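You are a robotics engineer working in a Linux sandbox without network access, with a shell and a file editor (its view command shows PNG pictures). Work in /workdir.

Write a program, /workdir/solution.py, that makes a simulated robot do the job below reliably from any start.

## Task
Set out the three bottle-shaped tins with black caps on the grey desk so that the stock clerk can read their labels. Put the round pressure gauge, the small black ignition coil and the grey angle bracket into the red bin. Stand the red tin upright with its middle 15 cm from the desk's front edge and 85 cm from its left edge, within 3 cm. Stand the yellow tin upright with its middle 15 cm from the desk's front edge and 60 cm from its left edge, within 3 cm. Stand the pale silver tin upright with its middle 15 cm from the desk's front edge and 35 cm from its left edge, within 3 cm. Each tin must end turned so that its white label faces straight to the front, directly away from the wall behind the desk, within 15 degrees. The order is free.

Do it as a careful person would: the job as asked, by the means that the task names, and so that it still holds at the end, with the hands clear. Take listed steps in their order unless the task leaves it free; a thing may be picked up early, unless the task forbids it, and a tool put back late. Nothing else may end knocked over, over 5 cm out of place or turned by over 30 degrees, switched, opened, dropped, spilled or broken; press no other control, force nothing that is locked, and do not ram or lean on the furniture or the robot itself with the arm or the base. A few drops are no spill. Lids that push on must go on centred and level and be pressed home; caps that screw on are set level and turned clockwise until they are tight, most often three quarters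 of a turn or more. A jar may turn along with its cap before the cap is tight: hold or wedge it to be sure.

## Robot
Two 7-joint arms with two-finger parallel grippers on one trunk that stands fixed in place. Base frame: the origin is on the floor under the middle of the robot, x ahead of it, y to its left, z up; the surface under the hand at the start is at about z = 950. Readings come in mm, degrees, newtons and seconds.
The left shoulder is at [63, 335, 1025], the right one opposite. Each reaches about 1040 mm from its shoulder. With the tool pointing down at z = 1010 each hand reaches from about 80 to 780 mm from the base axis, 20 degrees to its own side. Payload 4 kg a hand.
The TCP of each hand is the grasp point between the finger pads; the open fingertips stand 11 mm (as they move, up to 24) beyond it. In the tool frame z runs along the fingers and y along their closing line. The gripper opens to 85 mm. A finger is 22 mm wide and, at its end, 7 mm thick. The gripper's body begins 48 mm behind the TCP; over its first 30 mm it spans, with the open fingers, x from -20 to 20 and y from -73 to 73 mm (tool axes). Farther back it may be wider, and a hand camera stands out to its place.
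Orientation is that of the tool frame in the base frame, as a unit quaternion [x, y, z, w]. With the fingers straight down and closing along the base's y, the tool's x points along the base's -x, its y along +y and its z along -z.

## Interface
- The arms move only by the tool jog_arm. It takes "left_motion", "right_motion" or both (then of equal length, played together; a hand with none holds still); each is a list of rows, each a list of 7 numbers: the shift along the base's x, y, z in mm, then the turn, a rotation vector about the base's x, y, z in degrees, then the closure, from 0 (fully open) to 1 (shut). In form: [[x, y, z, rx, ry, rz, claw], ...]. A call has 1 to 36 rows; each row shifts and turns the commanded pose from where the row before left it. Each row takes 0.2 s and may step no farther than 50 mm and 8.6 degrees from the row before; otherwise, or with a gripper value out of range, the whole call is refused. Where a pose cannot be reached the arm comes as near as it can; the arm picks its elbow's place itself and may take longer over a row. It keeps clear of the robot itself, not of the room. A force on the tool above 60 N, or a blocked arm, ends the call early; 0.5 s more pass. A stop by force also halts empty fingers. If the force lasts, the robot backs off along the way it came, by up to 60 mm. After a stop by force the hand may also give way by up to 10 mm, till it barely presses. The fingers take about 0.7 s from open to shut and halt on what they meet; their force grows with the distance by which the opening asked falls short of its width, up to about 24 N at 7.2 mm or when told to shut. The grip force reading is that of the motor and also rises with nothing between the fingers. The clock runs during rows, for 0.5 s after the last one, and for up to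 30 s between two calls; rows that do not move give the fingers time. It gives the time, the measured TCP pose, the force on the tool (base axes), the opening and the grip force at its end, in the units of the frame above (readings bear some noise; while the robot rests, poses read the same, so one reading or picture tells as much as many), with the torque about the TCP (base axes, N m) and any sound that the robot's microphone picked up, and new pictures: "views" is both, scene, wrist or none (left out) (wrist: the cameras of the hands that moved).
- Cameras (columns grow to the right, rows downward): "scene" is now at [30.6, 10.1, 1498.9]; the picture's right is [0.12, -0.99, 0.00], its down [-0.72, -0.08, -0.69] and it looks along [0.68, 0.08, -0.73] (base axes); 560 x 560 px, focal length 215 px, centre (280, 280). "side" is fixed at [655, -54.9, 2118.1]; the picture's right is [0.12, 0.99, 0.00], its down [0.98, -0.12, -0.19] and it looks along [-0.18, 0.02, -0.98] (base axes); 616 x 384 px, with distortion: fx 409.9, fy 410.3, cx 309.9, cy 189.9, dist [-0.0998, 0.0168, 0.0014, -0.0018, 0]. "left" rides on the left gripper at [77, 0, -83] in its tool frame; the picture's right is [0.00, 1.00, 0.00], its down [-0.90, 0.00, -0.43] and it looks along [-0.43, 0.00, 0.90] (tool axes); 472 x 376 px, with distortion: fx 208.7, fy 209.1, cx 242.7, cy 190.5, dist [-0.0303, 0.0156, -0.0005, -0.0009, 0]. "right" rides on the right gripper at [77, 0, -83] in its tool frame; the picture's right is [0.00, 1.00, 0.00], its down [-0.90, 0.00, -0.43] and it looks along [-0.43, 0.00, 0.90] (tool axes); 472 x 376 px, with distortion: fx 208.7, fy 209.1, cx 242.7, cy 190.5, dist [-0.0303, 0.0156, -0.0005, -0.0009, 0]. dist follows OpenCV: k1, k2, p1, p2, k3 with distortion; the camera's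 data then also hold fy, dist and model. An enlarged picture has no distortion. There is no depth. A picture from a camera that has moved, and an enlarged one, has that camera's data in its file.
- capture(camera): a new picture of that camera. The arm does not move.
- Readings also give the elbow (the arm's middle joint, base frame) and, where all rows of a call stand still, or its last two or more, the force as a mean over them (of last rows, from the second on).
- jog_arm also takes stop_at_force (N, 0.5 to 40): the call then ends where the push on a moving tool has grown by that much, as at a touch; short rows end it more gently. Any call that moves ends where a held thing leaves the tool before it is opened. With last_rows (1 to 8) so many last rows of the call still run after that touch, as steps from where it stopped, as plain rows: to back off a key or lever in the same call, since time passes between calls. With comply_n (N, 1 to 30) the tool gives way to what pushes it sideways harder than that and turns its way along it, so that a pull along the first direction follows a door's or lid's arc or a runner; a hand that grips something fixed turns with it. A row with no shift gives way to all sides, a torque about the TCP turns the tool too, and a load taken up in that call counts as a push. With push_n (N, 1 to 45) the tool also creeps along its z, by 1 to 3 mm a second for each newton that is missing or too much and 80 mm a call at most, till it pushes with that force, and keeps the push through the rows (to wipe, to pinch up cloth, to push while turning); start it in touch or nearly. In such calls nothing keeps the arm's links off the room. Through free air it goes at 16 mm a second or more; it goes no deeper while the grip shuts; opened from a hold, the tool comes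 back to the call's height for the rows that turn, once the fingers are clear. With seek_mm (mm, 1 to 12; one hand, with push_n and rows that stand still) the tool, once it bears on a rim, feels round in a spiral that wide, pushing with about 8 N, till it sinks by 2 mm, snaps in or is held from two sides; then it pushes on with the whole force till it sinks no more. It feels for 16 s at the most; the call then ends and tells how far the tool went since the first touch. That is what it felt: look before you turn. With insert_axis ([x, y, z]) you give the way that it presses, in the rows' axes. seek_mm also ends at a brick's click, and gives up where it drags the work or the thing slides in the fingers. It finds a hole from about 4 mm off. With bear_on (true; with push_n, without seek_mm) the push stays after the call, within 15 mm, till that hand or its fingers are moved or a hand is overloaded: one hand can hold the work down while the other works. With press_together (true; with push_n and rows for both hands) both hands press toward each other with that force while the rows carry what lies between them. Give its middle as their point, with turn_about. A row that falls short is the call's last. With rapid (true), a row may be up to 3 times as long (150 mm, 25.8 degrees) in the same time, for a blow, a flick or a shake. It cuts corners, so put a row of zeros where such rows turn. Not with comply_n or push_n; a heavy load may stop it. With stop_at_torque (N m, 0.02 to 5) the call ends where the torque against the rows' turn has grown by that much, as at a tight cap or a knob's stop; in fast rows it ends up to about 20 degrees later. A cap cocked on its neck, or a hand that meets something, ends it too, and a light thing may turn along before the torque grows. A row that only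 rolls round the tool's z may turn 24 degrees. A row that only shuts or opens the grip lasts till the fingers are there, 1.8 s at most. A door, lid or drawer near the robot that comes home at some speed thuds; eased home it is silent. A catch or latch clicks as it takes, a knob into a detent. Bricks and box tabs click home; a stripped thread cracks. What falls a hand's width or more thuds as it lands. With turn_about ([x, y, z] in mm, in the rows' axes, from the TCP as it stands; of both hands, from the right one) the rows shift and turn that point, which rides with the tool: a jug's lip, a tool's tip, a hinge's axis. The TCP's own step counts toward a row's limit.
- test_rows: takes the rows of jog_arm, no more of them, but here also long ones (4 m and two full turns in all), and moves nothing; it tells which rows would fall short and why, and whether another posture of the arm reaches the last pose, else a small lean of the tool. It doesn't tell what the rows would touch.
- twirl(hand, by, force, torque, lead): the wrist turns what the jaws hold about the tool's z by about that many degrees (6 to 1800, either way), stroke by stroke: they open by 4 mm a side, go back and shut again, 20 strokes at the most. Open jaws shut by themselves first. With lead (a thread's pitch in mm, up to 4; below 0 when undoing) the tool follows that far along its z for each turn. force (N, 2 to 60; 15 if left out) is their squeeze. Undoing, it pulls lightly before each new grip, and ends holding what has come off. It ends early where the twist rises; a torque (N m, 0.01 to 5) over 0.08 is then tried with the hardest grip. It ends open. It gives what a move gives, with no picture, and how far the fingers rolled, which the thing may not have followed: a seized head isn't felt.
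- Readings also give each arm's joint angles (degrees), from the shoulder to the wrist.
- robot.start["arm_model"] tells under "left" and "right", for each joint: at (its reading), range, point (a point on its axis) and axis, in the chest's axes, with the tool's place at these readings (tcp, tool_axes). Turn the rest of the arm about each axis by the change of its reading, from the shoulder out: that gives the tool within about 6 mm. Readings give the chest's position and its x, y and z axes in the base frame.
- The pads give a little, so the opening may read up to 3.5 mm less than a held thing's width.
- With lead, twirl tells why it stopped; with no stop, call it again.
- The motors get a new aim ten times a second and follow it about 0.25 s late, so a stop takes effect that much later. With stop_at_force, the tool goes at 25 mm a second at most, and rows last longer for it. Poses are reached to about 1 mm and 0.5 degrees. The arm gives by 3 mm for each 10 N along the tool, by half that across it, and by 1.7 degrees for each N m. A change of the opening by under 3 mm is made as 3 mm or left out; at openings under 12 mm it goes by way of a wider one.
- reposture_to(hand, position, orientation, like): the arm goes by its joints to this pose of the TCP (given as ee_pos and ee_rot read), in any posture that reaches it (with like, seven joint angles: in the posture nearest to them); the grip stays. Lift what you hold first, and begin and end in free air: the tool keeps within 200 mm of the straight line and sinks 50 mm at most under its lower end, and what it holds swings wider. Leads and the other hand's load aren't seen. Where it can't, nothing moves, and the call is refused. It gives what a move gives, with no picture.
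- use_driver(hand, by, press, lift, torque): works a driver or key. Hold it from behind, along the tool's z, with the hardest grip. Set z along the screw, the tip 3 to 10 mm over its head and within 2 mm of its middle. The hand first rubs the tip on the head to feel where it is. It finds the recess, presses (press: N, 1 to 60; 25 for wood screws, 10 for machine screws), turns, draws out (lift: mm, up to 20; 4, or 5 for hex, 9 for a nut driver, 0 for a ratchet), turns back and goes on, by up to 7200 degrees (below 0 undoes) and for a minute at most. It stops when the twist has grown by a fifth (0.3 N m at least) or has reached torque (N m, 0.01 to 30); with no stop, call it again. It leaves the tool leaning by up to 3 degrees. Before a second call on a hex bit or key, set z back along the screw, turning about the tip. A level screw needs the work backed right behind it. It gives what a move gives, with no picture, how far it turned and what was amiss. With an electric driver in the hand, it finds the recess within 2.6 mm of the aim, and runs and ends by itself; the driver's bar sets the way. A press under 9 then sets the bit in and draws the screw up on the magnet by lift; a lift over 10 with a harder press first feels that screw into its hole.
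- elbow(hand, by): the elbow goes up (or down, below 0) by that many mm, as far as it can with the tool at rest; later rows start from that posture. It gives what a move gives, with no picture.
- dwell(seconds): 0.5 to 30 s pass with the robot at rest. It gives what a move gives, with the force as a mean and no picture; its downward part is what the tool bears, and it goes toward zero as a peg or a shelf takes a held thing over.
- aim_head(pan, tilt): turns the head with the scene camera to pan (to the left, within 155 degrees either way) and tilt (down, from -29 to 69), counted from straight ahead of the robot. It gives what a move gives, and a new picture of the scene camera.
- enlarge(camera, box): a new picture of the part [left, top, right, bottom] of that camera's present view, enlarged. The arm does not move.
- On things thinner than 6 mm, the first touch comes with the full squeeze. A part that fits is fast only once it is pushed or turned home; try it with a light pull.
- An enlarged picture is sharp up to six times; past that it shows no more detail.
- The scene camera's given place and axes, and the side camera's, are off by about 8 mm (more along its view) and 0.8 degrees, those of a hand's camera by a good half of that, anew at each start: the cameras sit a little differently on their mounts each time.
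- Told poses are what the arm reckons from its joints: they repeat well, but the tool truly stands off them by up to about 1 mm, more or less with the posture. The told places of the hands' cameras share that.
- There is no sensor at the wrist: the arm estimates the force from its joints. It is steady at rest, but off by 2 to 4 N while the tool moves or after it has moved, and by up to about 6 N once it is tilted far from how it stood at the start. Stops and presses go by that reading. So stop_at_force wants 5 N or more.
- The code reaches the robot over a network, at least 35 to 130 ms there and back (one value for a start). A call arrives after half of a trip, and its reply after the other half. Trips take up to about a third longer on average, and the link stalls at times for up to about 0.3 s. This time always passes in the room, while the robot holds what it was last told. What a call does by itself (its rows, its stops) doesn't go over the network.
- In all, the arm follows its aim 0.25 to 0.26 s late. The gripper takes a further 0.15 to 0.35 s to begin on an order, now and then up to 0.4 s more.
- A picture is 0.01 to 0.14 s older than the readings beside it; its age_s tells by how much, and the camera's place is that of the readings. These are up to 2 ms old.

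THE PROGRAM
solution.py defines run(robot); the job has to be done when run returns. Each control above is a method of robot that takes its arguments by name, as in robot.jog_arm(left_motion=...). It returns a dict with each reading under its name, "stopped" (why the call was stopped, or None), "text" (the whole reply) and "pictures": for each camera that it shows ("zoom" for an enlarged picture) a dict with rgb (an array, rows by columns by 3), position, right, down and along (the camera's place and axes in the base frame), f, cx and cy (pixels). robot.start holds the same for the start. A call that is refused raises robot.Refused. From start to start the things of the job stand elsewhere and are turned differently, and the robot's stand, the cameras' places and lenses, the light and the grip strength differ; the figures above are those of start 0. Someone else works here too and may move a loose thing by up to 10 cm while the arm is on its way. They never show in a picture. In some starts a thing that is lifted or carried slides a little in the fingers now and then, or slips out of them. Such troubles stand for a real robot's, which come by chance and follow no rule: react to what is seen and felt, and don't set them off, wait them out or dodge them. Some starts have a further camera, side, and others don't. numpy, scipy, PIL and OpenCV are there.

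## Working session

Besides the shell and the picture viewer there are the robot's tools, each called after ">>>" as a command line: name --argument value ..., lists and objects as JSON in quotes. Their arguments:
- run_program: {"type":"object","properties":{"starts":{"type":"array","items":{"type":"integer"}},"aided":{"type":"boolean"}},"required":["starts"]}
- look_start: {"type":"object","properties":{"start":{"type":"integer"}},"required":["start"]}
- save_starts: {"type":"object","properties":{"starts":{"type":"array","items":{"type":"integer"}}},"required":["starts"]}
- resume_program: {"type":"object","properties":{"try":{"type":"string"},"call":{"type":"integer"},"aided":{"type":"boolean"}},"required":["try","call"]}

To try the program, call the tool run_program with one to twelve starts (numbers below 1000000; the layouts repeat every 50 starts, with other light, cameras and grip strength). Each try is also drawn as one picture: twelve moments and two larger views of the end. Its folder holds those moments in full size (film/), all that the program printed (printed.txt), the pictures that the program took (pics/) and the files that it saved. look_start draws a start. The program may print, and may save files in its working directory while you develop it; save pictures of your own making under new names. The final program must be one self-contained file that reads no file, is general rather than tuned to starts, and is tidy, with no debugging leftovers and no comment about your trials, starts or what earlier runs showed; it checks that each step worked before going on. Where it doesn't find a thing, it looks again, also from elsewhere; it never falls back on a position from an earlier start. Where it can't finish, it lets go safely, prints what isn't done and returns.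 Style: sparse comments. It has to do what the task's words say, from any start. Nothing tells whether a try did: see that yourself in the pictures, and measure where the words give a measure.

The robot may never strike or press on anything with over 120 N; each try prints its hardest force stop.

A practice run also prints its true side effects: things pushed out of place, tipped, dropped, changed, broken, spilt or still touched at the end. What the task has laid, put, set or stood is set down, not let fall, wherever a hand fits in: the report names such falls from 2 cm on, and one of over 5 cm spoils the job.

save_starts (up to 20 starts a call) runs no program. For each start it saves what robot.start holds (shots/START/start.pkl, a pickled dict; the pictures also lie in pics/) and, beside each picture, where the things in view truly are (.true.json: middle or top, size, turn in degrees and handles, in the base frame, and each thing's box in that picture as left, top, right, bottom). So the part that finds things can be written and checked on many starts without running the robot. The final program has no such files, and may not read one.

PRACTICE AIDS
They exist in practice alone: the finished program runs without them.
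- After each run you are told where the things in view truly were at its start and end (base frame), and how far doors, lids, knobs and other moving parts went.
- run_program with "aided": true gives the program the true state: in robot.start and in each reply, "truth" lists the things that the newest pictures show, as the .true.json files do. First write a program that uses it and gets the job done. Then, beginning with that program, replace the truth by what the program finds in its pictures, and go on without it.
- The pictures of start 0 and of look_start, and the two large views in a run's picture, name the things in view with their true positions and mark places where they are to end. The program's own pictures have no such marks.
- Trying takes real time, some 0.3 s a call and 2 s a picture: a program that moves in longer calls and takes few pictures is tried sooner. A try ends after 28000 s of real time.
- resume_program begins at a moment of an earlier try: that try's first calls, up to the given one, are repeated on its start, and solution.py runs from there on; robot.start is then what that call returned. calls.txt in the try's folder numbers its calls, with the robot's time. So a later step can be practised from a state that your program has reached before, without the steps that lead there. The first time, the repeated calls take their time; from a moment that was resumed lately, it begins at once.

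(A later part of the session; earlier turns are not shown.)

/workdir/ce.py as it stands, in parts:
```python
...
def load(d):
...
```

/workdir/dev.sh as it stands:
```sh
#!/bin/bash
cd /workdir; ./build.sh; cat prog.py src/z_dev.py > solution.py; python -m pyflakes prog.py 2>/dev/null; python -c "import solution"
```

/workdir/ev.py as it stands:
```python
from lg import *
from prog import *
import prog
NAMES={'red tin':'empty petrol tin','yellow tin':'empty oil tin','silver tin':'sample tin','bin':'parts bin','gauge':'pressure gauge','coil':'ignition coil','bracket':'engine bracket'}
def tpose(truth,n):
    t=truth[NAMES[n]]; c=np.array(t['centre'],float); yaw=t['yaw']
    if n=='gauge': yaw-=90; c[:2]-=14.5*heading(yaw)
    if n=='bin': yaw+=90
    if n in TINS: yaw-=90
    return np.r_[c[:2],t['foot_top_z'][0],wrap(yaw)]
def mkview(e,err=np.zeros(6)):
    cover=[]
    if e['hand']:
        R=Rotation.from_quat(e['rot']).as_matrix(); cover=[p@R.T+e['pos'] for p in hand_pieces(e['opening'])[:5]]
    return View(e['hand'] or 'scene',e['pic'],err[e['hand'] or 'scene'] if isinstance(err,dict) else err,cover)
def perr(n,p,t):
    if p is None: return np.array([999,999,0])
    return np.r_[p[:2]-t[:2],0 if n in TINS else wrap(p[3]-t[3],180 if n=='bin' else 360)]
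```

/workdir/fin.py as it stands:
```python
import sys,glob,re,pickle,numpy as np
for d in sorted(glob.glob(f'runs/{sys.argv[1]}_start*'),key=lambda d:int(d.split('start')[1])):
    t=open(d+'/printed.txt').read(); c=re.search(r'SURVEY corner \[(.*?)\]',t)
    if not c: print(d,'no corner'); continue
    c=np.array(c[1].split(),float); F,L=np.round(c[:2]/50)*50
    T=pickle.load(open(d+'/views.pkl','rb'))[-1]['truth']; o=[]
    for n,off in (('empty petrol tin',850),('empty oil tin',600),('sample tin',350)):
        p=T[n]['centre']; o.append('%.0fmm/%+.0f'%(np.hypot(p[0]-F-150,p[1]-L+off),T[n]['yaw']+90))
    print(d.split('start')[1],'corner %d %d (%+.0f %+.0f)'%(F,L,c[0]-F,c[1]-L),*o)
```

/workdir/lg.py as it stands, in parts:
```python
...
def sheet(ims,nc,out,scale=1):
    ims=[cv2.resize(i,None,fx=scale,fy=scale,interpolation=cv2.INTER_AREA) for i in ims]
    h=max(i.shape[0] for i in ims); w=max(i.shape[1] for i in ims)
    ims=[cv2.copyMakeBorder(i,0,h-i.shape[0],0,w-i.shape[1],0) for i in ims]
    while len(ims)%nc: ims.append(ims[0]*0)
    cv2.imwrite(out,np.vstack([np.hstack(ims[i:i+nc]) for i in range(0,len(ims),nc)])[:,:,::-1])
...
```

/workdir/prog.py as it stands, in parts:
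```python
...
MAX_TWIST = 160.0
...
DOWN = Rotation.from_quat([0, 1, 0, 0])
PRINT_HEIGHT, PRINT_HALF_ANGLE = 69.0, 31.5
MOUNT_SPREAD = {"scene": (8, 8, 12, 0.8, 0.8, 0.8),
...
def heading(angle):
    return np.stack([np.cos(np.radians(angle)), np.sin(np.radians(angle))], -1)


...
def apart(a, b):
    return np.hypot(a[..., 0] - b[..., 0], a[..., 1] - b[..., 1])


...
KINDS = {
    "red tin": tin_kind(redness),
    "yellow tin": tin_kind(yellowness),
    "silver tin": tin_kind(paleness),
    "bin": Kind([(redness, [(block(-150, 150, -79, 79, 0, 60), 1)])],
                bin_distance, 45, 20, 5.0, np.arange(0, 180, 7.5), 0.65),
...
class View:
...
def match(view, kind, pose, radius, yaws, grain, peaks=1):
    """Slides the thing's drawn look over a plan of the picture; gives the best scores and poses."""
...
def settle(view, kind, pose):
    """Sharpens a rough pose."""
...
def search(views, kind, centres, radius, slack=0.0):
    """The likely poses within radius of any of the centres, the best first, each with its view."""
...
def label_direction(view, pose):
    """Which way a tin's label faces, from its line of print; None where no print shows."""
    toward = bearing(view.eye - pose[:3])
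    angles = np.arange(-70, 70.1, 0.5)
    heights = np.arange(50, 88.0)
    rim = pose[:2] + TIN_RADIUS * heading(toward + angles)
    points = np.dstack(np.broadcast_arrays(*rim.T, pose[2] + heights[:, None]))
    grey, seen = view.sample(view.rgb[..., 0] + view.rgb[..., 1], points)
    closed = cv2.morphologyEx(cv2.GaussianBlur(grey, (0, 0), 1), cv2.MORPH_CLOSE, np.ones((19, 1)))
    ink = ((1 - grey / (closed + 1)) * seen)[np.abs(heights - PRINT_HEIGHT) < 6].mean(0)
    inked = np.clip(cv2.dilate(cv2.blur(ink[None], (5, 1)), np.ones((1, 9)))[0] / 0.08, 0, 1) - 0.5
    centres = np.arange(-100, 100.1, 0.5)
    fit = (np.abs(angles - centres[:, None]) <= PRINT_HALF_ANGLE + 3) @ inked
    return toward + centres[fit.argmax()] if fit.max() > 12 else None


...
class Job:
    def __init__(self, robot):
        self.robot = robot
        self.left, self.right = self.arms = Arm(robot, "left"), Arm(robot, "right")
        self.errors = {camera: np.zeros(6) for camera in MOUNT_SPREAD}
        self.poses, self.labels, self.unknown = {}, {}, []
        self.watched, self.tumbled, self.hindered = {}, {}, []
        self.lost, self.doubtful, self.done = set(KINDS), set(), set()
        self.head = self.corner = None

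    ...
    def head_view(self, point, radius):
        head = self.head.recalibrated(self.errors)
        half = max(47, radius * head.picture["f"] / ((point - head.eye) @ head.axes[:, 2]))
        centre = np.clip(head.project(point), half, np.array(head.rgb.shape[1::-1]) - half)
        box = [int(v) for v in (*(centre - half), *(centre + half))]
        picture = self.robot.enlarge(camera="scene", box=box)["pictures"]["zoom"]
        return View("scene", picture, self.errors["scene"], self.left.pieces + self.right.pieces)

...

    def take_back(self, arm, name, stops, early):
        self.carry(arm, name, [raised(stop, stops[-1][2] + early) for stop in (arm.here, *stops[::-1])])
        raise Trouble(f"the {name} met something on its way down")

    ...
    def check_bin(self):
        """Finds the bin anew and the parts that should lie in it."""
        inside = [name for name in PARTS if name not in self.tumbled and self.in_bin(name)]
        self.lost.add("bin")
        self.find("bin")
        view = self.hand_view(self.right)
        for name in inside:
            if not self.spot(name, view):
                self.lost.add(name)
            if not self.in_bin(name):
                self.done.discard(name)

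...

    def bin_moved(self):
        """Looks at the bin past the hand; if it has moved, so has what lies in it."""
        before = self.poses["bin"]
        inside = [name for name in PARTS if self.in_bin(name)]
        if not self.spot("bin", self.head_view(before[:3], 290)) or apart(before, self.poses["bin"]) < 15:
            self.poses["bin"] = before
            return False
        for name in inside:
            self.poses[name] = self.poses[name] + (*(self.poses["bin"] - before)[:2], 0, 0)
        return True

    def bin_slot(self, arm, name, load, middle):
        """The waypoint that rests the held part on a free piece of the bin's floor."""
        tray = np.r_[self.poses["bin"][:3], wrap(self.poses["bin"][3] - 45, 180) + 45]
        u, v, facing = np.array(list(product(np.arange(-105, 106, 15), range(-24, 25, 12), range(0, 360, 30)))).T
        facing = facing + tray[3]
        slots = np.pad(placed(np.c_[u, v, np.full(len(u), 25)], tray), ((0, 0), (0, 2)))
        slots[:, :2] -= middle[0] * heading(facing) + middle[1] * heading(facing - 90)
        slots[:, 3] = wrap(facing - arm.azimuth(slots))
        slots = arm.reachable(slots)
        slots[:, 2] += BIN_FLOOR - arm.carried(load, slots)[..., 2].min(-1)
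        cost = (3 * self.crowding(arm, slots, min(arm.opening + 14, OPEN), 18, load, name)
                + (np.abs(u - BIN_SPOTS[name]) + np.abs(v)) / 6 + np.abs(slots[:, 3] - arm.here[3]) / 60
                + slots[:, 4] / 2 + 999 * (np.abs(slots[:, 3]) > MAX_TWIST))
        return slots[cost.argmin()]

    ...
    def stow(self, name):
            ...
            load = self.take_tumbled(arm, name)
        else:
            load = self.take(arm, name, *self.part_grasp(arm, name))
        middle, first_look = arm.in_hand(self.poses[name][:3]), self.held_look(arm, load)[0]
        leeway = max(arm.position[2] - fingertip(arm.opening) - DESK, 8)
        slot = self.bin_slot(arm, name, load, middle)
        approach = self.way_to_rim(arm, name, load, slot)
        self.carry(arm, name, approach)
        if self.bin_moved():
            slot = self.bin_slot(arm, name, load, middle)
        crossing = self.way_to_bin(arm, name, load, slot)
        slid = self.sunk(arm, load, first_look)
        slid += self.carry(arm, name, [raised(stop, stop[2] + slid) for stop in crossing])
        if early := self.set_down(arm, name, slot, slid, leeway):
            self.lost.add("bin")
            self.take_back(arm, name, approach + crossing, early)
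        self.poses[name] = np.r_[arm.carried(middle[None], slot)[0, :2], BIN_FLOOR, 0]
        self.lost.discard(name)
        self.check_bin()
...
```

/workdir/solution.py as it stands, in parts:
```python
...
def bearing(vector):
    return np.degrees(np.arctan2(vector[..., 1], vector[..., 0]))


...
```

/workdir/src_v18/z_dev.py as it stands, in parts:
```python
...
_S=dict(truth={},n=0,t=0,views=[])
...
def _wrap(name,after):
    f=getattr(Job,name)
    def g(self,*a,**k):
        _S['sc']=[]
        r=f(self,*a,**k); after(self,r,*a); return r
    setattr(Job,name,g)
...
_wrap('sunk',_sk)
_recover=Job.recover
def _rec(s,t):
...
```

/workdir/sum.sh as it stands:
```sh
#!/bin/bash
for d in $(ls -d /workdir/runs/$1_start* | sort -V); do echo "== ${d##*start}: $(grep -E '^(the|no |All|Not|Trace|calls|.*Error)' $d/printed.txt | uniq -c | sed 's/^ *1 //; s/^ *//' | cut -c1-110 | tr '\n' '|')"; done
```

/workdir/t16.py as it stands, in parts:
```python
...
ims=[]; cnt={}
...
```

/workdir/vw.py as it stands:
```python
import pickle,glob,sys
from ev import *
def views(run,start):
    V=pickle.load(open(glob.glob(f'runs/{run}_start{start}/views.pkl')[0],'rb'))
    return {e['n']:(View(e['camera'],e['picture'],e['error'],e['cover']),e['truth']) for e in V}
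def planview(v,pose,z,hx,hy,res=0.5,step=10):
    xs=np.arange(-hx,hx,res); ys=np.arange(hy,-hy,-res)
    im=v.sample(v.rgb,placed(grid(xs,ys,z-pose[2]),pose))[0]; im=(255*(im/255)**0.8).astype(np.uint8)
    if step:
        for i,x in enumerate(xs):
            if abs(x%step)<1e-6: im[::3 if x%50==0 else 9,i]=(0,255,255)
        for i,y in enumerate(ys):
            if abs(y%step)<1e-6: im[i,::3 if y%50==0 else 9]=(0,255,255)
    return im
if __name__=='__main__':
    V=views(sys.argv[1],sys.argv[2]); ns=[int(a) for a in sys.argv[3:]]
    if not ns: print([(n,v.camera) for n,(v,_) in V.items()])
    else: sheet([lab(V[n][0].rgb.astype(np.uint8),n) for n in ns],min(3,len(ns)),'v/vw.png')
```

```bash
cd /workdir; ./sum.sh 020 | cut -c1-600; python fin.py 020; grep -E '^(the|spot|SUNK|slot)|TOUCH|held|slid' runs/020_start106/printed.txt | cut -c1-150 | sed -n 1,70p
```

```text
== 100: All done.|calls 240 time 465.6 cpu 70|
== 105: All done.|calls 216 time 405.8 cpu 72|
== 106: 9 the bracket met something on its way down|9 the place for the yellow tin is taken|All done.|calls 492 time 948.1 cpu 116|
== 107: All done.|calls 237 time 453.2 cpu 72|
== 108: All done.|calls 240 time 475.9 cpu 70|
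== 109: 2 the silver tin slipped out of the fingers|All done.|calls 271 time 503.0 cpu 71|
== 110: 2 the coil slipped out of the fingers|All done.|calls 266 time 518.9 cpu 84|
== 111: 2 the gauge lies elsewhere now|All done.|calls 294 time 548.9 cpu 75|
== 112: All done.|calls 184 time 355.5 cpu 69|
== 113: the fingers missed the gauge|the gauge lies elsewhere now|All done.|calls 223 time 427.6 cpu 75|
== 114: All done.|calls 254 time 489.0 cpu 72|
== 115: All done.|calls 225 time 430.1 cpu 71|
100 corner 300 700 (+2 -5) 7mm/+4 6mm/-2 7mm/+4
105 corner 300 700 (+1 -4) 4mm/+5 5mm/-1 5mm/+2
106 corner 300 750 (-0 -6) 6mm/+7 5mm/-2 6mm/+1
107 corner 300 700 (+2 -8) 8mm/+2 7mm/-2 8mm/-3
108 corner 250 700 (+3 -5) 6mm/+2 6mm/-3 6mm/+0
109 corner 250 700 (+0 +1) 2mm/-5 2mm/+1 3mm/-1
110 corner 250 750 (+2 -0) 2mm/+3 3mm/-2 3mm/-1
111 corner 250 700 (+2 -4) 6mm/-4 4mm/+2 4mm/-1
112 corner 250 650 (+3 -6) 6mm/+5 6mm/+2 9mm/+1
113 corner 350 650 (+2 -7) 6mm/+3 8mm/-2 9mm/+3
114 corner 350 750 (-3 -4) 5mm/+8 5mm/+0 4mm/-1
115 corner 350 750 (+2 -1) 5mm/+5 2mm/+2 1mm/+0
spot#27 bin right True [0.83, 0.82] [ 621.6 -279.   950.    90.8] ERR [1.6 1.  0.  0.8]
spot#41 gauge right True [0.88, 0.46] [406.9  -4.5 950.   70.9] ERR [ 0.1  2.4  0.  -2.1]
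spot#43 gauge right True [0.82, 0.42] [405.5  -4.6 950.   69.5] ERR [-1.3  2.3  0.  -3.5]
spot#46 gauge right True [0.77, 0.49] [405.9  -5.6 950.   70. ] ERR [-0.9  1.3  0.  -3. ]
slot gauge [ 621.1 -278.6  974.5  145.     0. ] crowd [0.]
spot#50 bin scene True [0.71, 0.69] [ 621.6 -261.   950.    90. ] ERR [ 1.6 19.   0.   0. ]
slot gauge [ 621.1 -260.6  974.5  142.4    0. ] crowd [0.]
SUNK#51 gauge 0.0 fit0 0.63 max 0.63 true 1 z 988
   #54 t147 right 10rows g [ 621.6 -260.6  975.3] op 64.7 j [ -7  41 -30  64  19  79 130] row 9 (right hand): TOUCH  
spot#61 bin right True [0.77, 0.75] [ 621.6 -280.   950.    90.8] ERR [ 1.6 -0.   0.   0.8]
spot#62 gauge right True [0.86, 0.57] [ 620.7 -259.5  954.   147. ] ERR [-2.1  0.3  0.  -5. ]
spot#74 coil right True [0.77, 0.62] [ 345.6 -354.6  950.   313.8] ERR [-0.4 -0.6  0.   2.8]
spot#76 coil right True [0.79, 0.67] [ 346.1 -355.1  950.   312.7] ERR [ 0.1 -1.1  0.   1.7]
spot#79 coil right True [0.78, 0.7] [ 346.1 -354.2  950.   314.2] ERR [ 0.1 -0.2  0.   3.2]
slot coil [ 621.2 -189.6  978.9  106.2    0. ] crowd [8.9]
spot#83 bin scene False [0.59, 0.59]
SUNK#84 coil 2.25 fit0 0.45 max 0.49 true -1 z 987
   #87 t208 right 10rows g [ 621.6 -190.   979.3] op 46.5 j [ -1  44 -34  60  23  82  93] row 10 (right hand): TOUCH  
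spot#95 bin right True [0.75, 0.75] [ 621.6 -279.5  950.    90.8] ERR [1.6 0.5 0.  0.8]
spot#96 gauge right True [0.85, 0.58] [ 620.7 -258.7  954.   147.8] ERR [-2.1  1.1  0.  -4.2]
spot#96 coil right True [0.71, 0.6] [ 621.8 -188.   954.   121.5] ERR [ 0.8 -0.   0.   1.5]
spot#110 bracket right True [0.92, 0.77] [470.3 163.7 950.  250.8] ERR [ 1.3 -1.3  0.  -0.2]
spot#112 bracket right True [0.91, 0.71] [470.3 164.4 950.  250.8] ERR [ 1.3 -0.6  0.  -0.2]
spot#115 bracket right True [0.72, 0.5] [471.  164.4 950.  249.9] ERR [ 2.  -0.6  0.  -1.1]
slot bracket [ 601.7 -318.3  989.4 -151.     0. ] crowd [3.5]
spot#119 bin scene True [0.62, 0.62] [ 621.6 -259.5  950.    90. ] ERR [ 1.6 20.5  0.   0. ]
slot bracket [ 601.1 -298.   989.4 -153.9    0. ] crowd [3.5]
SUNK#120 bracket 0.0 fit0 0.65 max 0.65 true 1 z 988
   #122 t271 right 8rows g [ 601.  -297.9 1015.6] op 8.1 j [  27   38   48   68  -27   85 -134] row 8 (right hand): TOUCH  
   #123 t272 right 12rows g [ 601.8 -298.1 1015.7] op 8.1 j [  27   38   48   67  -27   86 -134] row 3 (right hand): TOUCH  
   #124 t273 right 12rows g [ 601.4 -298.6 1015.4] op 8.1 j [  27   38   48   68  -28   85 -133] row 3 (right hand): TOUCH  
the bracket met something on its way down
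   #127 t288 right 35rows g [457.8 123.7 985.4] op 8.1 j [ 55  44  16  53 -11  84 -62] row 34 (right hand): TOUCH  
   #128 t290 right 5rows g [457.7 123.6 985.4] op 8.1 j [ 55  44  16  53 -11  84 -62] row 3 (right hand): TOUCH  
spot#134 bin right True [0.74, 0.74] [ 621.8 -281.3  950.    90.8] ERR [ 1.8 -1.3  0.   0.8]
spot#135 gauge right True [0.87, 0.53] [ 620.7 -259.3  954.   152.3] ERR [-3.1  0.5  0.   0.3]
spot#135 coil right True [0.71, 0.6] [ 621.8 -187.9  954.   119.2] ERR [ 0.8  0.1  0.  -0.8]
spot#137 bracket right True [0.92, 0.76] [471.7 162.4 950.  250.8] ERR [ 1.7 -1.6  0.  -0.2]
spot#139 bracket right True [0.91, 0.7] [471.7 162.9 950.  250.8] ERR [ 1.7 -1.1  0.  -0.2]
spot#142 bracket right True [0.72, 0.5] [471.7 163.6 950.  250.1] ERR [ 1.7 -0.4  0.  -0.9]
slot bracket [ 600.7 -319.8  989.5 -150.8    0. ] crowd [2.1]
spot#146 bin scene True [0.6, 0.59] [ 621.8 -261.3  950.    90. ] ERR [ 1.8 18.7  0.   0. ]
slot bracket [ 600.2 -299.5  989.5 -153.8    0. ] crowd [2.2]
SUNK#147 bracket 0.0 fit0 0.62 max 0.62 true -1 z 987
   #150 t325 right 11rows g [ 600.2 -299.6 1015.1] op 8.1 j [  27   38   47   68  -27   85 -134] row 3 (right hand): TOUCH  
   #151 t326 right 11rows g [ 600.2 -299.5 1015.1] op 8.1 j [  27   38   47   68  -27   85 -134] row 3 (right hand): TOUCH  
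the bracket met something on its way down
   #154 t341 right 35rows g [458.3 124.1 985.6] op 8.1 j [ 55  44  15  52 -10  85 -62] row 34 (right hand): TOUCH  
   #155 t342 right 5rows g [458.3 124.1 985.3] op 8.1 j [ 55  44  15  53 -10  84 -62] row 3 (right hand): TOUCH  
spot#161 bin right True [0.74, 0.72] [ 621.8 -280.3  950.    90.8] ERR [ 1.8 -0.3  0.   0.8]
spot#162 gauge right True [0.87, 0.55] [ 621.3 -258.7  954.   152.6] ERR [-2.5  1.1  0.   0.6]
spot#162 coil right True [0.71, 0.62] [ 621.8 -187.8  954.   120.8] ERR [0.8 0.2 0.  0.8]
spot#164 bracket right True [0.92, 0.77] [472.4 162.8 950.  250.8] ERR [ 1.4 -1.2  0.  -0.2]
spot#166 bracket right True [0.91, 0.69] [472.4 162.8 950.  251.5] ERR [ 1.4 -1.2  0.   0.5]
spot#169 bracket right True [0.75, 0.5] [472.4 163.5 950.  249.3] ERR [ 1.4 -0.5  0.  -1.7]
slot bracket [ 600.1 -318.9  989.4 -150.9    0. ] crowd [2.6]
spot#173 bin scene True [0.6, 0.6] [ 621.8 -260.5  950.    90. ] ERR [ 1.8 19.5  0.   0. ]
slot bracket [ 599.5 -298.9  989.4 -153.8    0. ] crowd [2.6]
SUNK#174 bracket 0.0 fit0 0.65 max 0.65 true 1 z 988
   #176 t376 right 8rows g [ 599.8 -298.9 1016.1] op 8.1 j [  27   38   47   68  -27   85 -134] row 8 (right hand): TOUCH  
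   #177 t377 right 12rows g [ 600.2 -299.1 1016.2] op 8.1 j [  26   38   47   67  -27   86 -134] row 3 (right hand): TOUCH  
   #178 t378 right 12rows g [ 599.9 -299.3 1016.1] op 8.1 j [  26   38   46   67  -27   85 -134] row 3 (right hand): TOUCH  
the bracket met something on its way down
   #181 t393 right 35rows g [459.3 124.  985.9] op 8.1 j [ 55  44  14  53 -10  84 -62] row 34 (right hand): TOUCH  
   #182 t394 right 5rows g [459.2 123.6 985.9] op 8.1 j [ 54  44  14  53 -10  84 -62] row 3 (right hand): TOUCH  
spot#188 bin right True [0.74, 0.72] [ 623.6 -281.3  950.    90.8] ERR [ 3.6 -1.3  0.   0.8]
spot#189 gauge right True [0.87, 0.56] [ 621.3 -258.7  954.   152.3] ERR [-2.5  1.1  0.   0.3]
spot#189 coil right True [0.71, 0.61] [ 622.2 -187.9  954.   122.9] ERR [1.2 0.1 0.  2.9]
spot#191 bracket right True [0.91, 0.75] [471.1 162.8 950.  252.2] ERR [ 2.1 -1.2  0.   0.2]
spot#193 bracket right True [0.91, 0.7] [471.1 163.5 950.  251.8] ERR [ 2.1 -0.5  0.  -0.2]
```

```bash
cd /workdir; cat > bm.py <<'E'
from vw import *
import re,os
rows=[];ims=[]
for d in sorted(glob.glob('runs/01[0-9]_start*')+glob.glob('runs/0[2-9]*_start*')):
    if not os.path.exists(d+'/views.pkl'): continue
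    VV=pickle.load(open(d+'/views.pkl','rb'))
    if not VV or 'truth' not in VV[0]: continue
    b=[(e['n'],e['truth']['parts bin']['centre'][:2]) for e in VV if 'parts bin' in e['truth']]
    for (n0,p),(n1,q) in zip(b,b[1:]):
        if np.hypot(p[0]-q[0],p[1]-q[1])>8: print('bin moved',d,n0,n1,p,q)
    if d[5:8]<'018': continue
    V={e['n']:e for e in VV}
    for m in re.finditer(r'^spot#(\d+) bin scene (True|False)',open(d+'/printed.txt').read(),re.M):
        e=V[int(m[1])]; v=View(e['camera'],e['picture'],e['error'],e['cover']); t=tpose(e['truth'],'bin'); t[3]%=180
        k=KINDS['bin']; old=match(v,k,t,8,t[3:],0.35*k.grain)[0][0]
        f=search([v],k,[t],140,0.4); new=settle(v,k,f[0][0]) if f else (0,t)
        rows.append((d[5:],int(m[1]),old,new[0],apart(new[1],t)))
        if apart(new[1],t)>15 and len(ims)<8 and (not ims or last!=d): ims.append(lab(cv2.resize(v.rgb.astype(np.uint8),(330,330)),d[9:]+' %.2f %.2f'%(old,new[0]))); last=d
a=np.array([r[2:] for r in rows]); print(len(a),'old pct',np.percentile(a[:,0],(0,5,25,50,75)).round(2))
for r in rows:
    if r[4]>12: print(r[0],r[1],np.round(r[2:],2))
sheet(ims,4,'v/vw.png')
E
python bm.py
```

```text
bin moved runs/012_start21 331 347 [583.0, -331.0] [451.0, -312.0]
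bin moved runs/012_start21 373 384 [451.0, -312.0] [460.0, -323.0]
bin moved runs/012_start23 140 151 [631.0, -335.0] [563.0, -368.0]
bin moved runs/012_start23 165 180 [563.0, -368.0] [555.0, -376.0]
bin moved runs/012_start23 183 199 [555.0, -376.0] [538.0, -210.0]
bin moved runs/012_start23 213 229 [538.0, -210.0] [645.0, -268.0]
bin moved runs/012_start23 270 290 [645.0, -267.0] [561.0, -301.0]
bin moved runs/012_start23 302 312 [561.0, -301.0] [543.0, -325.0]
bin moved runs/012_start26 42 49 [620.0, -350.0] [634.0, -404.0]
bin moved runs/012_start27 136 151 [622.0, -348.0] [699.0, -209.0]
bin moved runs/012_start27 322 331 [695.0, -209.0] [680.0, -234.0]
bin moved runs/013_start9 140 153 [557.0, -347.0] [453.0, -443.0]
bin moved runs/015_start19 169 175 [584.0, -330.0] [556.0, -327.0]
bin moved runs/017_start66 124 127 [633.0, -380.0] [660.0, -637.0]
105 old pct [0.36 0.47 0.57 0.63 0.69]
019_start101 91 [  0.67   0.69 124.26]
019_start74 86 [ 0.49  0.5  21.77]
019_start74 139 [  0.6    0.67 119.02]
019_start77 50 [ 0.36  0.44 30.02]
019_start77 84 [  0.56   0.62 119.17]
020_start105 50 [ 0.47  0.48 21.57]
020_start106 50 [ 0.68  0.71 19.33]
020_start106 119 [ 0.57  0.62 20.08]
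020_start106 146 [ 0.59  0.6  18.58]
020_start106 173 [ 0.59  0.6  18.58]
020_start106 200 [ 0.59  0.6  18.58]
020_start106 227 [ 0.59  0.6  18.08]
020_start106 254 [ 0.59  0.6  18.08]
020_start106 281 [ 0.59  0.6  18.58]
020_start106 308 [ 0.6   0.6  18.08]
020_start106 335 [ 0.59  0.6  18.08]
020_start106 446 [ 0.55  0.56 13.06]
020_start110 154 [ 0.68  0.69 18.  ]
020_start115 117 [ 0.6   0.62 20.25]
```

View /workdir/v/vw.png

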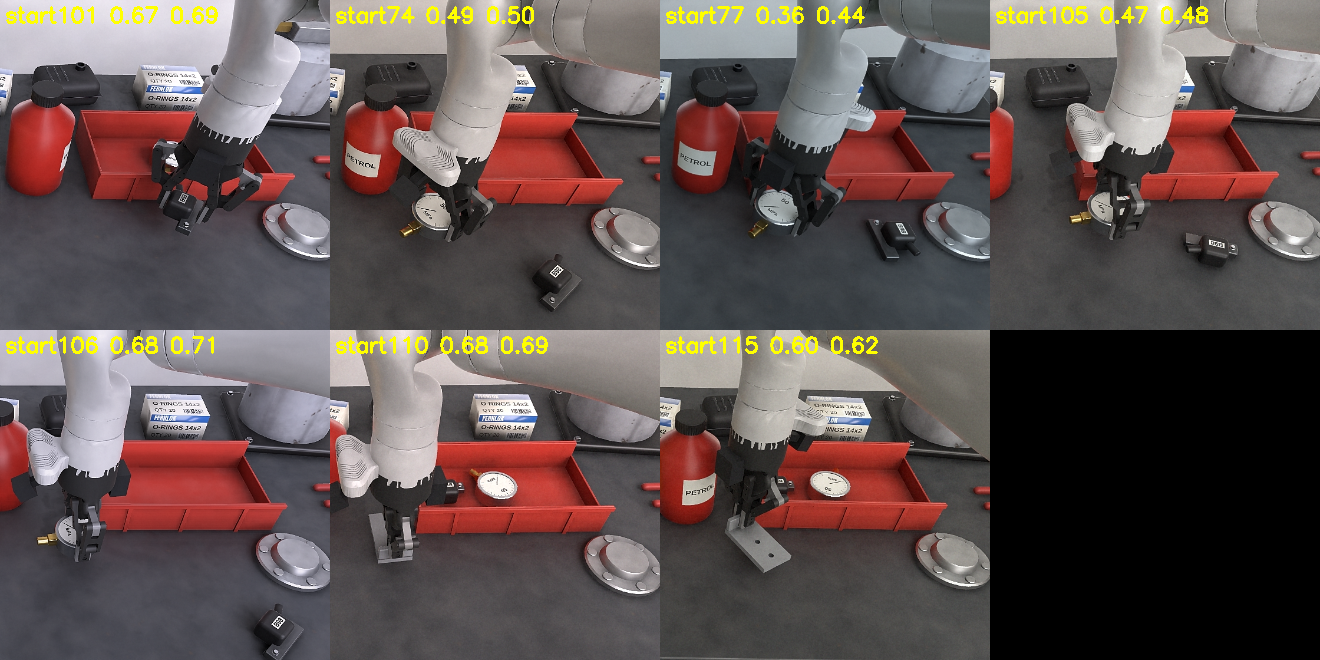

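```bash
cd /workdir; grep -nE '^(   #(3[6-9]|4[0-9]|5[0-6]) |spot#(3[6-9]|4[0-9]|5[0-9]) |the|slot|DROP)' runs/012_start26/printed.txt | head -30 | cut -c1-170; python - <<'E'
import pickle
V=pickle.load(open('runs/012_start26/views.pkl','rb'))
for e in V:
    if 30<e['n']<60: print(e['n'],e['camera'],e['truth']['parts bin']['centre'],e['truth']['parts bin']['yaw'])
E
ls -d runs/*_start26; grep -c . runs/013_start26/printed.txt; grep 'bin ' runs/013_start26/printed.txt | head -5 | cut -c1-150
```

```text
28:   #36 t122 right 21rows [ 404.3 -163.4 1199.8] op 85.1 j [ 22  10  -6  67   1 103 -12]   
29:spot#37 gauge right True [0.82] [ 404.5 -164.1  950.   193.5] ERR [-3.6 -0.6  0.  -0.5]
30:   #38 t124 right 5rows [ 404.5 -164.7 1046.1] op 85.1 j [ 21  11  -6  94   1  75 -13]   
31:spot#39 gauge right True [0.62] [ 402.1 -164.8  950.   193.5] ERR [-5.9 -1.3  0.  -0.5]
32:   #40 t125 right 2rows [ 401.8 -164.8 1016.3] op 85.1 j [ 20  12  -6  99   1  69 -14]   
33:   #41 t128 right 7rows g [ 402.1 -164.7  970.2] op 85.1 j [ 21  15  -6 104   2  61 -15]   
34:   #43 t130 right 4rows [ 402.1 -164.9  970.7] op 64.4 j [ 21  15  -6 104   2  61 -14]   
35:slot gauge [ 618.9 -352.1  974.8  -28.2    0. ] crowd [0.2]
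36:   #44 t134 right 16rows [ 521.8 -268.8 1045.9] op 64.4 j [ 10  22   4  79  -1  79 -19]   
37:   #45 t136 right 4rows [ 522.  -268.7 1046.2] op 85.1 j [ 10  22   4  79  -1  79 -20]   
38:   #46 t137 right 3rows [ 522.  -268.7 1086.4] op 85.1 j [ 10  21   4  73  -1  86 -20]   
39:   #47 t138 right 4rows [ 522.3 -269.3 1200.3] op 85.1 j [ 10  23   4  48  -2 108 -20]   
40:the gauge DROPPED 20
41:   #48 t140 right 4rows [ 492.2 -268.7 1199.7] op 85.1 j [  8  18   0  56   0 106   1]   
42:spot#49 gauge right True [0.75, 0.52] [ 468.8 -289.4  950.    95.6] ERR [  0.6 -27.8   7.  178.6]
43:   #50 t143 right 8rows [ 469.1 -290.  1200. ] op 85.1 j [  0  15  -8  60   2 105  48]   
44:spot#51 gauge right True [0.73] [ 467.8 -290.4  950.    94. ] ERR [ -0.4 -28.8   7.  177. ]
45:   #52 t145 right 5rows [ 467.5 -290.2 1045.8] op 85.1 j [ 0 15 -8 90  2 76 46]   
46:spot#53 gauge right True [0.74] [ 469.2 -289.6  950.    94.8] ERR [  0.9 -27.9   7.  177.8]
47:   #54 t146 right 2rows [ 469.1 -289.3 1015.5] op 85.1 j [ 0 16 -8 93  2 71 47]   
48:   #55 t148 right 7rows g [ 469.6 -289.7  971.9] op 85.1 j [ 0 18 -8 99  3 62 46]   
50:slot gauge [ 619.7 -352.3  976.3   31.8    0. ] crowd [0.2]
71:the coil lies elsewhere now
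77:the coil lies elsewhere now
86:slot coil [ 634.4 -433.7  978.8 -140.2    0. ] crowd [0.1]
91:the coil DROPPED 0
118:slot bracket [ 644.2 -442.1  990.1  -19.6    0. ] crowd [5.4]
124:the bracket DROPPED 20
131:the bracket is not where it was
141:the bracket is not where it was
31 right [620.0, -350.0, 980.0] 0.0
33 right [620.0, -350.0, 980.0] 0.0
35 right [620.0, -350.0, 980.0] 0.0
37 right [620.0, -350.0, 980.0] 0.0
39 right [620.0, -350.0, 980.0] 0.0
42 right [620.0, -350.0, 980.0] 0.0
49 right [634.0, -404.0, 980.0] 0.0
51 right [634.0, -404.0, 980.0] 0.0
53 right [634.0, -404.0, 980.0] 0.0
56 right [634.0, -404.0, 980.0] 0.0
runs/012_start26
runs/013_start26
runs/015_start26
244
   bin [ 618.7 -352.2  950.    90. ] ERR [-1.3 -2.2  0.   0. ]
spot#28 bin right True [0.85, 0.85] [ 620.  -344.2  950.    90. ] ERR [-0.   5.8  0.   0. ]
spot#49 bin scene True [0.78, 0.78] [ 618.  -352.2  950.    90. ] ERR [-2.  -2.2  0.   0. ]
spot#58 bin right True [0.78] [ 620. -346.  950.   90.] ERR [-0.  4.  0.  0.]
spot#81 bin scene True [0.79, 0.78] [ 618.  -352.2  950.    90. ] ERR [-2.  -2.2  0.   0. ]
```

```bash
cd /workdir; cat > bm2.py <<'E'
from vw import *
import re,os
rng=np.random.default_rng(0); k=KINDS['bin']; rows=[]
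def gain(v,p):
    here,any_=(match(v,k,p,r,p[3:],k.grain)[0][0] for r in (10,110))
    return any_-here
for d in sorted(glob.glob('runs/01[89]_start*')+glob.glob('runs/0[2-9]*_start*')):
    if not os.path.exists(d+'/views.pkl'): continue
    V={e['n']:e for e in pickle.load(open(d+'/views.pkl','rb'))}
    for m in re.finditer(r'^spot#(\d+) bin scene (True|False)',open(d+'/printed.txt').read(),re.M):
        e=V[int(m[1])]; v=View(e['camera'],e['picture'],e['error'],e['cover']); t=tpose(e['truth'],'bin'); t[3]%=180
        r=[gain(v,t+np.r_[rng.normal(0,2.5,2),0,rng.normal(0,1)])]
        for dist in (50,80):
            for a in (0,45,90,135,180,225,270,315): r.append(gain(v,t+np.r_[dist*heading(a+t[3]),0,0]))
        rows.append(r)
a=np.array(rows); np.set_printoptions(precision=2,suppress=True,linewidth=200)
print('unmoved',np.percentile(a[:,0],(50,90,99,100)))
for th in (0.1,0.12,0.15): print(th,(a[:,1:]>th).mean(0))
E
python bm2.py
```

```text
unmoved [-0.    0.01  0.08  0.12]
0.1 [0.91 1.   1.   1.   0.98 1.   1.   1.   0.98 1.   1.   1.   1.   1.   1.   1.  ]
0.12 [0.86 1.   1.   1.   0.94 1.   1.   1.   0.97 1.   1.   1.   1.   1.   1.   1.  ]
0.15 [0.81 0.97 1.   1.   0.78 1.   1.   0.98 0.97 1.   1.   1.   0.94 1.   1.   1.  ]
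```

```bash
cd /workdir; python - <<'E'
s=open('src/d_job.py').read()
a=s.index('    def bin_moved(self):'); b=s.index('    def bin_slot(')
s=s[:a]+'''    def bin_moved(self):
        """Looks at the bin past the hand; tells whether it fits clearly better at another place."""
        tray, kind = self.poses["bin"], KINDS["bin"]
        view = self.head_view(tray[:3], 290)
        scores = [score for radius in (10, 110) for score, _ in match(view, kind, tray, radius, tray[3:], kind.grain)]
        return len(scores) == 2 and scores[1] > scores[0] + 0.15

'''+s[b:]
s=s.replace('''        if self.bin_moved():
            slot = self.bin_slot(arm, name, load, middle)
''','''        if name not in self.turned_back and self.bin_moved():
            self.turned_back.add(name)
            self.lost.add("bin")
            self.take_back(arm, name, approach)
''')
s=s.replace('''            self.lost.add("bin")
            self.take_back(arm, name, approach + crossing, early)
''','''            self.hindered.append(slot)
            self.lost.add("bin")
            self.take_back(arm, name, approach + crossing, early)
''')
s=s.replace('''    def take_back(self, arm, name, stops, early):''','''    def take_back(self, arm, name, stops, early=0):''')
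s=s.replace('''f"the {name} met something on its way down"''','''f"the {name} could not be set down there"''')
s=s.replace('''self.lost, self.doubtful, self.done = set(KINDS), set(), set()''','''self.lost, self.doubtful, self.turned_back, self.done = set(KINDS), set(), set(), set()''')
s=s.replace('''                + slots[:, 4] / 2 + 999 * (np.abs(slots[:, 3]) > MAX_TWIST))
''','''                + 40 * sum(apart(slots, other) < 25 for other in self.hindered)
                + slots[:, 4] / 2 + 999 * (np.abs(slots[:, 3]) > MAX_TWIST))
''')
open('src/d_job.py','w').write(s)
s=open('src/a_shapes.py').read()
s=s.replace("PRINT_HEIGHT, PRINT_HALF_ANGLE = 69.0, 31.5","PRINT_HEIGHT, PRINT_HALF_ANGLE, PRINT_OFF_CENTRE = 69.0, 31.5, -1.8")
open('src/a_shapes.py','w').write(s)
s=open('src/b_vision.py').read()
s=s.replace("return toward + centres[fit.argmax()] if fit.max() > 12 else None","return toward + centres[fit.argmax()] - PRINT_OFF_CENTRE if fit.max() > 12 else None")
open('src/b_vision.py','w').write(s)
s=open('src/z_dev.py').read()
s=s.replace("_recover=Job.recover","_wrap('bin_moved',lambda s,r:print('BINMOVED#%d'%_S['n'],r))\n_recover=Job.recover")
open('src/z_dev.py','w').write(s)
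E
diff <(cat src_v18/d_job.py) src/d_job.py; ./dev.sh; awk 'length>120' prog.py
```

```text
38c38
<         self.lost, self.doubtful, self.done = set(KINDS), set(), set()
---
>         self.lost, self.doubtful, self.turned_back, self.done = set(KINDS), set(), set(), set()
296c296
<     def take_back(self, arm, name, stops, early):
---
>     def take_back(self, arm, name, stops, early=0):
298c298
<         raise Trouble(f"the {name} met something on its way down")
---
>         raise Trouble(f"the {name} could not be set down there")
377,385c377,381
<         """Looks at the bin past the hand; if it has moved, so has what lies in it."""
<         before = self.poses["bin"]
<         inside = [name for name in PARTS if self.in_bin(name)]
<         if not self.spot("bin", self.head_view(before[:3], 290)) or apart(before, self.poses["bin"]) < 15:
<             self.poses["bin"] = before
<             return False
<         for name in inside:
<             self.poses[name] = self.poses[name] + (*(self.poses["bin"] - before)[:2], 0, 0)
<         return True
---
>         """Looks at the bin past the hand; tells whether it fits clearly better at another place."""
>         tray, kind = self.poses["bin"], KINDS["bin"]
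>         view = self.head_view(tray[:3], 290)
>         scores = [score for radius in (10, 110) for score, _ in match(view, kind, tray, radius, tray[3:], kind.grain)]
>         return len(scores) == 2 and scores[1] > scores[0] + 0.15
398a395
>                 + 40 * sum(apart(slots, other) < 25 for other in self.hindered)
450,451c447,450
<         if self.bin_moved():
<             slot = self.bin_slot(arm, name, load, middle)
---
>         if name not in self.turned_back and self.bin_moved():
>             self.turned_back.add(name)
>             self.lost.add("bin")
>             self.take_back(arm, name, approach)
455a455
>             self.hindered.append(slot)
```

```bash
cd /workdir; ./dev.sh; cat >> solution.py <<'E'
Job.stand = lambda s, n: True
_take = Job.take
def _tk(s, arm, name, *a):
    r = _take(s, arm, name, *a)
    if name not in _S.setdefault('shifted', set()):
        _S['shifted'].add(name)
        d = s.poses[name][:2] - s.poses['bin'][:2]
        s.poses['bin'] = s.poses['bin'] + np.r_[55 * heading(bearing(d) + {'gauge': 0, 'coil': 40, 'bracket': -40}[name]), 0, 0]
        print('the bin belief was shifted')
    return r
Job.take = _tk
E
```

```text
(no output)
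```

>>> run_program --starts '[106,109,114]' --aided true

```text
start 106: the program ran to its end; ended at 407 s after 208 calls; force stops 0; side effects: none; picture: runs/021_start106/film.png
truly, at the start (base frame, mm): pressure gauge middle [411.0, 7.0, 963.0], turned 163.0 degrees; parts bin middle [620.0, -280.0, 980.0], turned 0.0 degrees; ignition coil middle [346.0, -354.0, 966.0], turned -49.0 degrees; engine bracket middle [469.0, 165.0, 965.0], turned -109.0 degrees; empty petrol tin middle [629.0, 14.0, 1036.0], turned 32.0 degrees; grey desk top [650.0, -60.0, 950.0], turned -90.0 degrees; empty oil tin middle [618.0, 155.0, 1036.0], turned 4.0 degrees; sample tin middle [569.0, 310.0, 1036.0], turned -70.0 degrees; sample tin cap middle [569.0, 310.0, 1116.0], turned -70.0 degrees; empty oil tin cap middle [618.0, 155.0, 1116.0], turned 4.0 degrees; empty petrol tin cap middle [629.0, 14.0, 1116.0], turned 32.0 degrees; end cover middle [472.0, -433.0, 962.0], turned -114.0 degrees
truly, at the end (base frame, mm): pressure gauge middle [611.0, -253.0, 967.0], turned -118.0 degrees; parts bin middle [620.0, -280.0, 980.0], turned 0.0 degrees; ignition coil middle [618.0, -183.0, 970.0], turned 120.0 degrees; engine bracket middle [625.0, -354.0, 969.0], turned 121.0 degrees; empty petrol tin middle [629.0, 14.0, 1036.0], turned 32.0 degrees; grey desk top [650.0, -60.0, 950.0], turned -90.0 degrees; empty oil tin middle [618.0, 155.0, 1036.0], turned 4.0 degrees; sample tin middle [569.0, 310.0, 1036.0], turned -70.0 degrees; seal box middle [401.0, -594.0, 980.0], turned -71.0 degrees; end cover middle [472.0, -433.0, 962.0], turned -114.0 degrees; sample tin cap middle [569.0, 310.0, 1116.0], turned -70.0 degrees; pliers middle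 [607.0, -627.0, 958.0], turned -91.0 degrees; empty oil tin cap middle [618.0, 155.0, 1116.0], turned 4.0 degrees

start 109: the program ran to its end; ended at 464 s after 245 calls; force stops 0; side effects: none; picture: runs/021_start109/film.png
truly, at the start (base frame, mm): pressure gauge middle [397.0, -180.0, 963.0], turned -104.0 degrees; parts bin middle [551.0, -350.0, 980.0], turned 87.0 degrees; ignition coil middle [357.0, -509.0, 966.0], turned 149.0 degrees; engine bracket middle [487.0, -36.0, 965.0], turned 73.0 degrees; empty petrol tin middle [645.0, -86.0, 1036.0], turned -168.0 degrees; grey desk top [600.0, -110.0, 950.0], turned -90.0 degrees; empty oil tin middle [645.0, 58.0, 1036.0], turned -101.0 degrees; sample tin middle [607.0, 221.0, 1036.0], turned 159.0 degrees; sample tin cap middle [607.0, 221.0, 1116.0], turned 159.0 degrees; empty oil tin cap middle [645.0, 58.0, 1116.0], turned -101.0 degrees; empty petrol tin cap middle [645.0, -86.0, 1116.0], turned -168.0 degrees; end cover middle [512.0, -533.0, 962.0], turned -114.0 degrees
truly, at the end (base frame, mm): pressure gauge middle [549.0, -337.0, 967.0], turned -146.0 degrees; parts bin middle [551.0, -350.0, 980.0], turned 87.0 degrees; ignition coil middle [640.0, -358.0, 970.0], turned 27.0 degrees; engine bracket middle [459.0, -364.0, 969.0], turned 87.0 degrees; empty petrol tin middle [645.0, -86.0, 1036.0], turned -168.0 degrees; grey desk top [600.0, -110.0, 950.0], turned -90.0 degrees; empty oil tin middle [645.0, 58.0, 1036.0], turned -101.0 degrees; sample tin middle [607.0, 221.0, 1036.0], turned 159.0 degrees; end cover middle [512.0, -533.0, 962.0], turned -114.0 degrees; seal box middle [441.0, -695.0, 980.0], turned -71.0 degrees; sample tin cap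 middle [607.0, 221.0, 1116.0], turned 159.0 degrees

start 114: the program ran to its end; ended at 415 s after 221 calls; force stops 0; side effects: ignition coil was let fall 3 cm into its place; picture: runs/021_start114/film.png
truly, at the start (base frame, mm): pressure gauge middle [571.0, -351.0, 963.0], turned 107.0 degrees; parts bin middle [722.0, -330.0, 980.0], turned 0.0 degrees; ignition coil middle [397.0, -359.0, 966.0], turned 6.0 degrees; engine bracket middle [500.0, -123.0, 965.0], turned -179.0 degrees; empty petrol tin middle [703.0, -93.0, 1036.0], turned 34.0 degrees; grey desk top [700.0, -60.0, 950.0], turned -90.0 degrees; empty oil tin middle [680.0, 104.0, 1036.0], turned -59.0 degrees; sample tin middle [671.0, 235.0, 1036.0], turned 180.0 degrees; seal box middle [503.0, -645.0, 980.0], turned -71.0 degrees; empty oil tin cap middle [680.0, 104.0, 1116.0], turned -59.0 degrees; sample tin cap middle [671.0, 235.0, 1116.0], turned 180.0 degrees; empty petrol tin cap middle [703.0, -93.0, 1116.0], turned 34.0 degrees; end cover middle [574.0, -483.0, 962.0], turned -114.0 degrees
truly, at the end (base frame, mm): pressure gauge middle [732.0, -340.0, 967.0], turned 60.0 degrees; parts bin middle [722.0, -330.0, 980.0], turned 0.0 degrees; ignition coil middle [719.0, -252.0, 970.0], turned -103.0 degrees; engine bracket middle [715.0, -416.0, 969.0], turned 1.0 degrees; empty petrol tin middle [703.0, -93.0, 1036.0], turned 34.0 degrees; grey desk top [700.0, -60.0, 950.0], turned -90.0 degrees; empty oil tin middle [680.0, 104.0, 1036.0], turned -59.0 degrees; sample tin middle [671.0, 235.0, 1036.0], turned 180.0 degrees; seal box middle [503.0, -645.0, 980.0], turned -71.0 degrees; end cover middle [574.0, -483.0, 962.0], turned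 -114.0 degrees; sample tin cap middle [671.0, 235.0, 1116.0], turned 180.0 degrees
```

```bash
cd /workdir; ./sum.sh 021 | cut -c1-700; grep -h BINMOVED runs/021*/printed.txt | tr '\n' ' '
```

```text
== 106: the fingers missed the gauge|the gauge lies elsewhere now|the bin belief was shifted|the gauge could not be set down there|the bin belief was shifted|the coil could not be set down there|the bin belief was shifted|the bracket could not be set down there|All done.|calls 208 time 407.1 cpu 86|
== 109: the bin belief was shifted|the gauge could not be set down there|2 the gauge slipped out of the fingers|the gauge lies elsewhere now|the bin belief was shifted|the coil could not be set down there|the bin belief was shifted|the bracket could not be set down there|All done.|calls 245 time 464.2 cpu 96|
== 114: the bin belief was shifted|the gauge slipped out of the fingers|the gauge could not be set down there|the bin belief was shifted|the coil could not be set down there|2 the coil slipped out of the fingers|the bin belief was shifted|the bracket could not be set down there|All done.|calls 221 time 414.9 cpu 89|
BINMOVED#64 True BINMOVED#116 True BINMOVED#170 True BINMOVED#51 True BINMOVED#153 True BINMOVED#208 True BINMOVED#67 True BINMOVED#119 True BINMOVED#185 True 
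```

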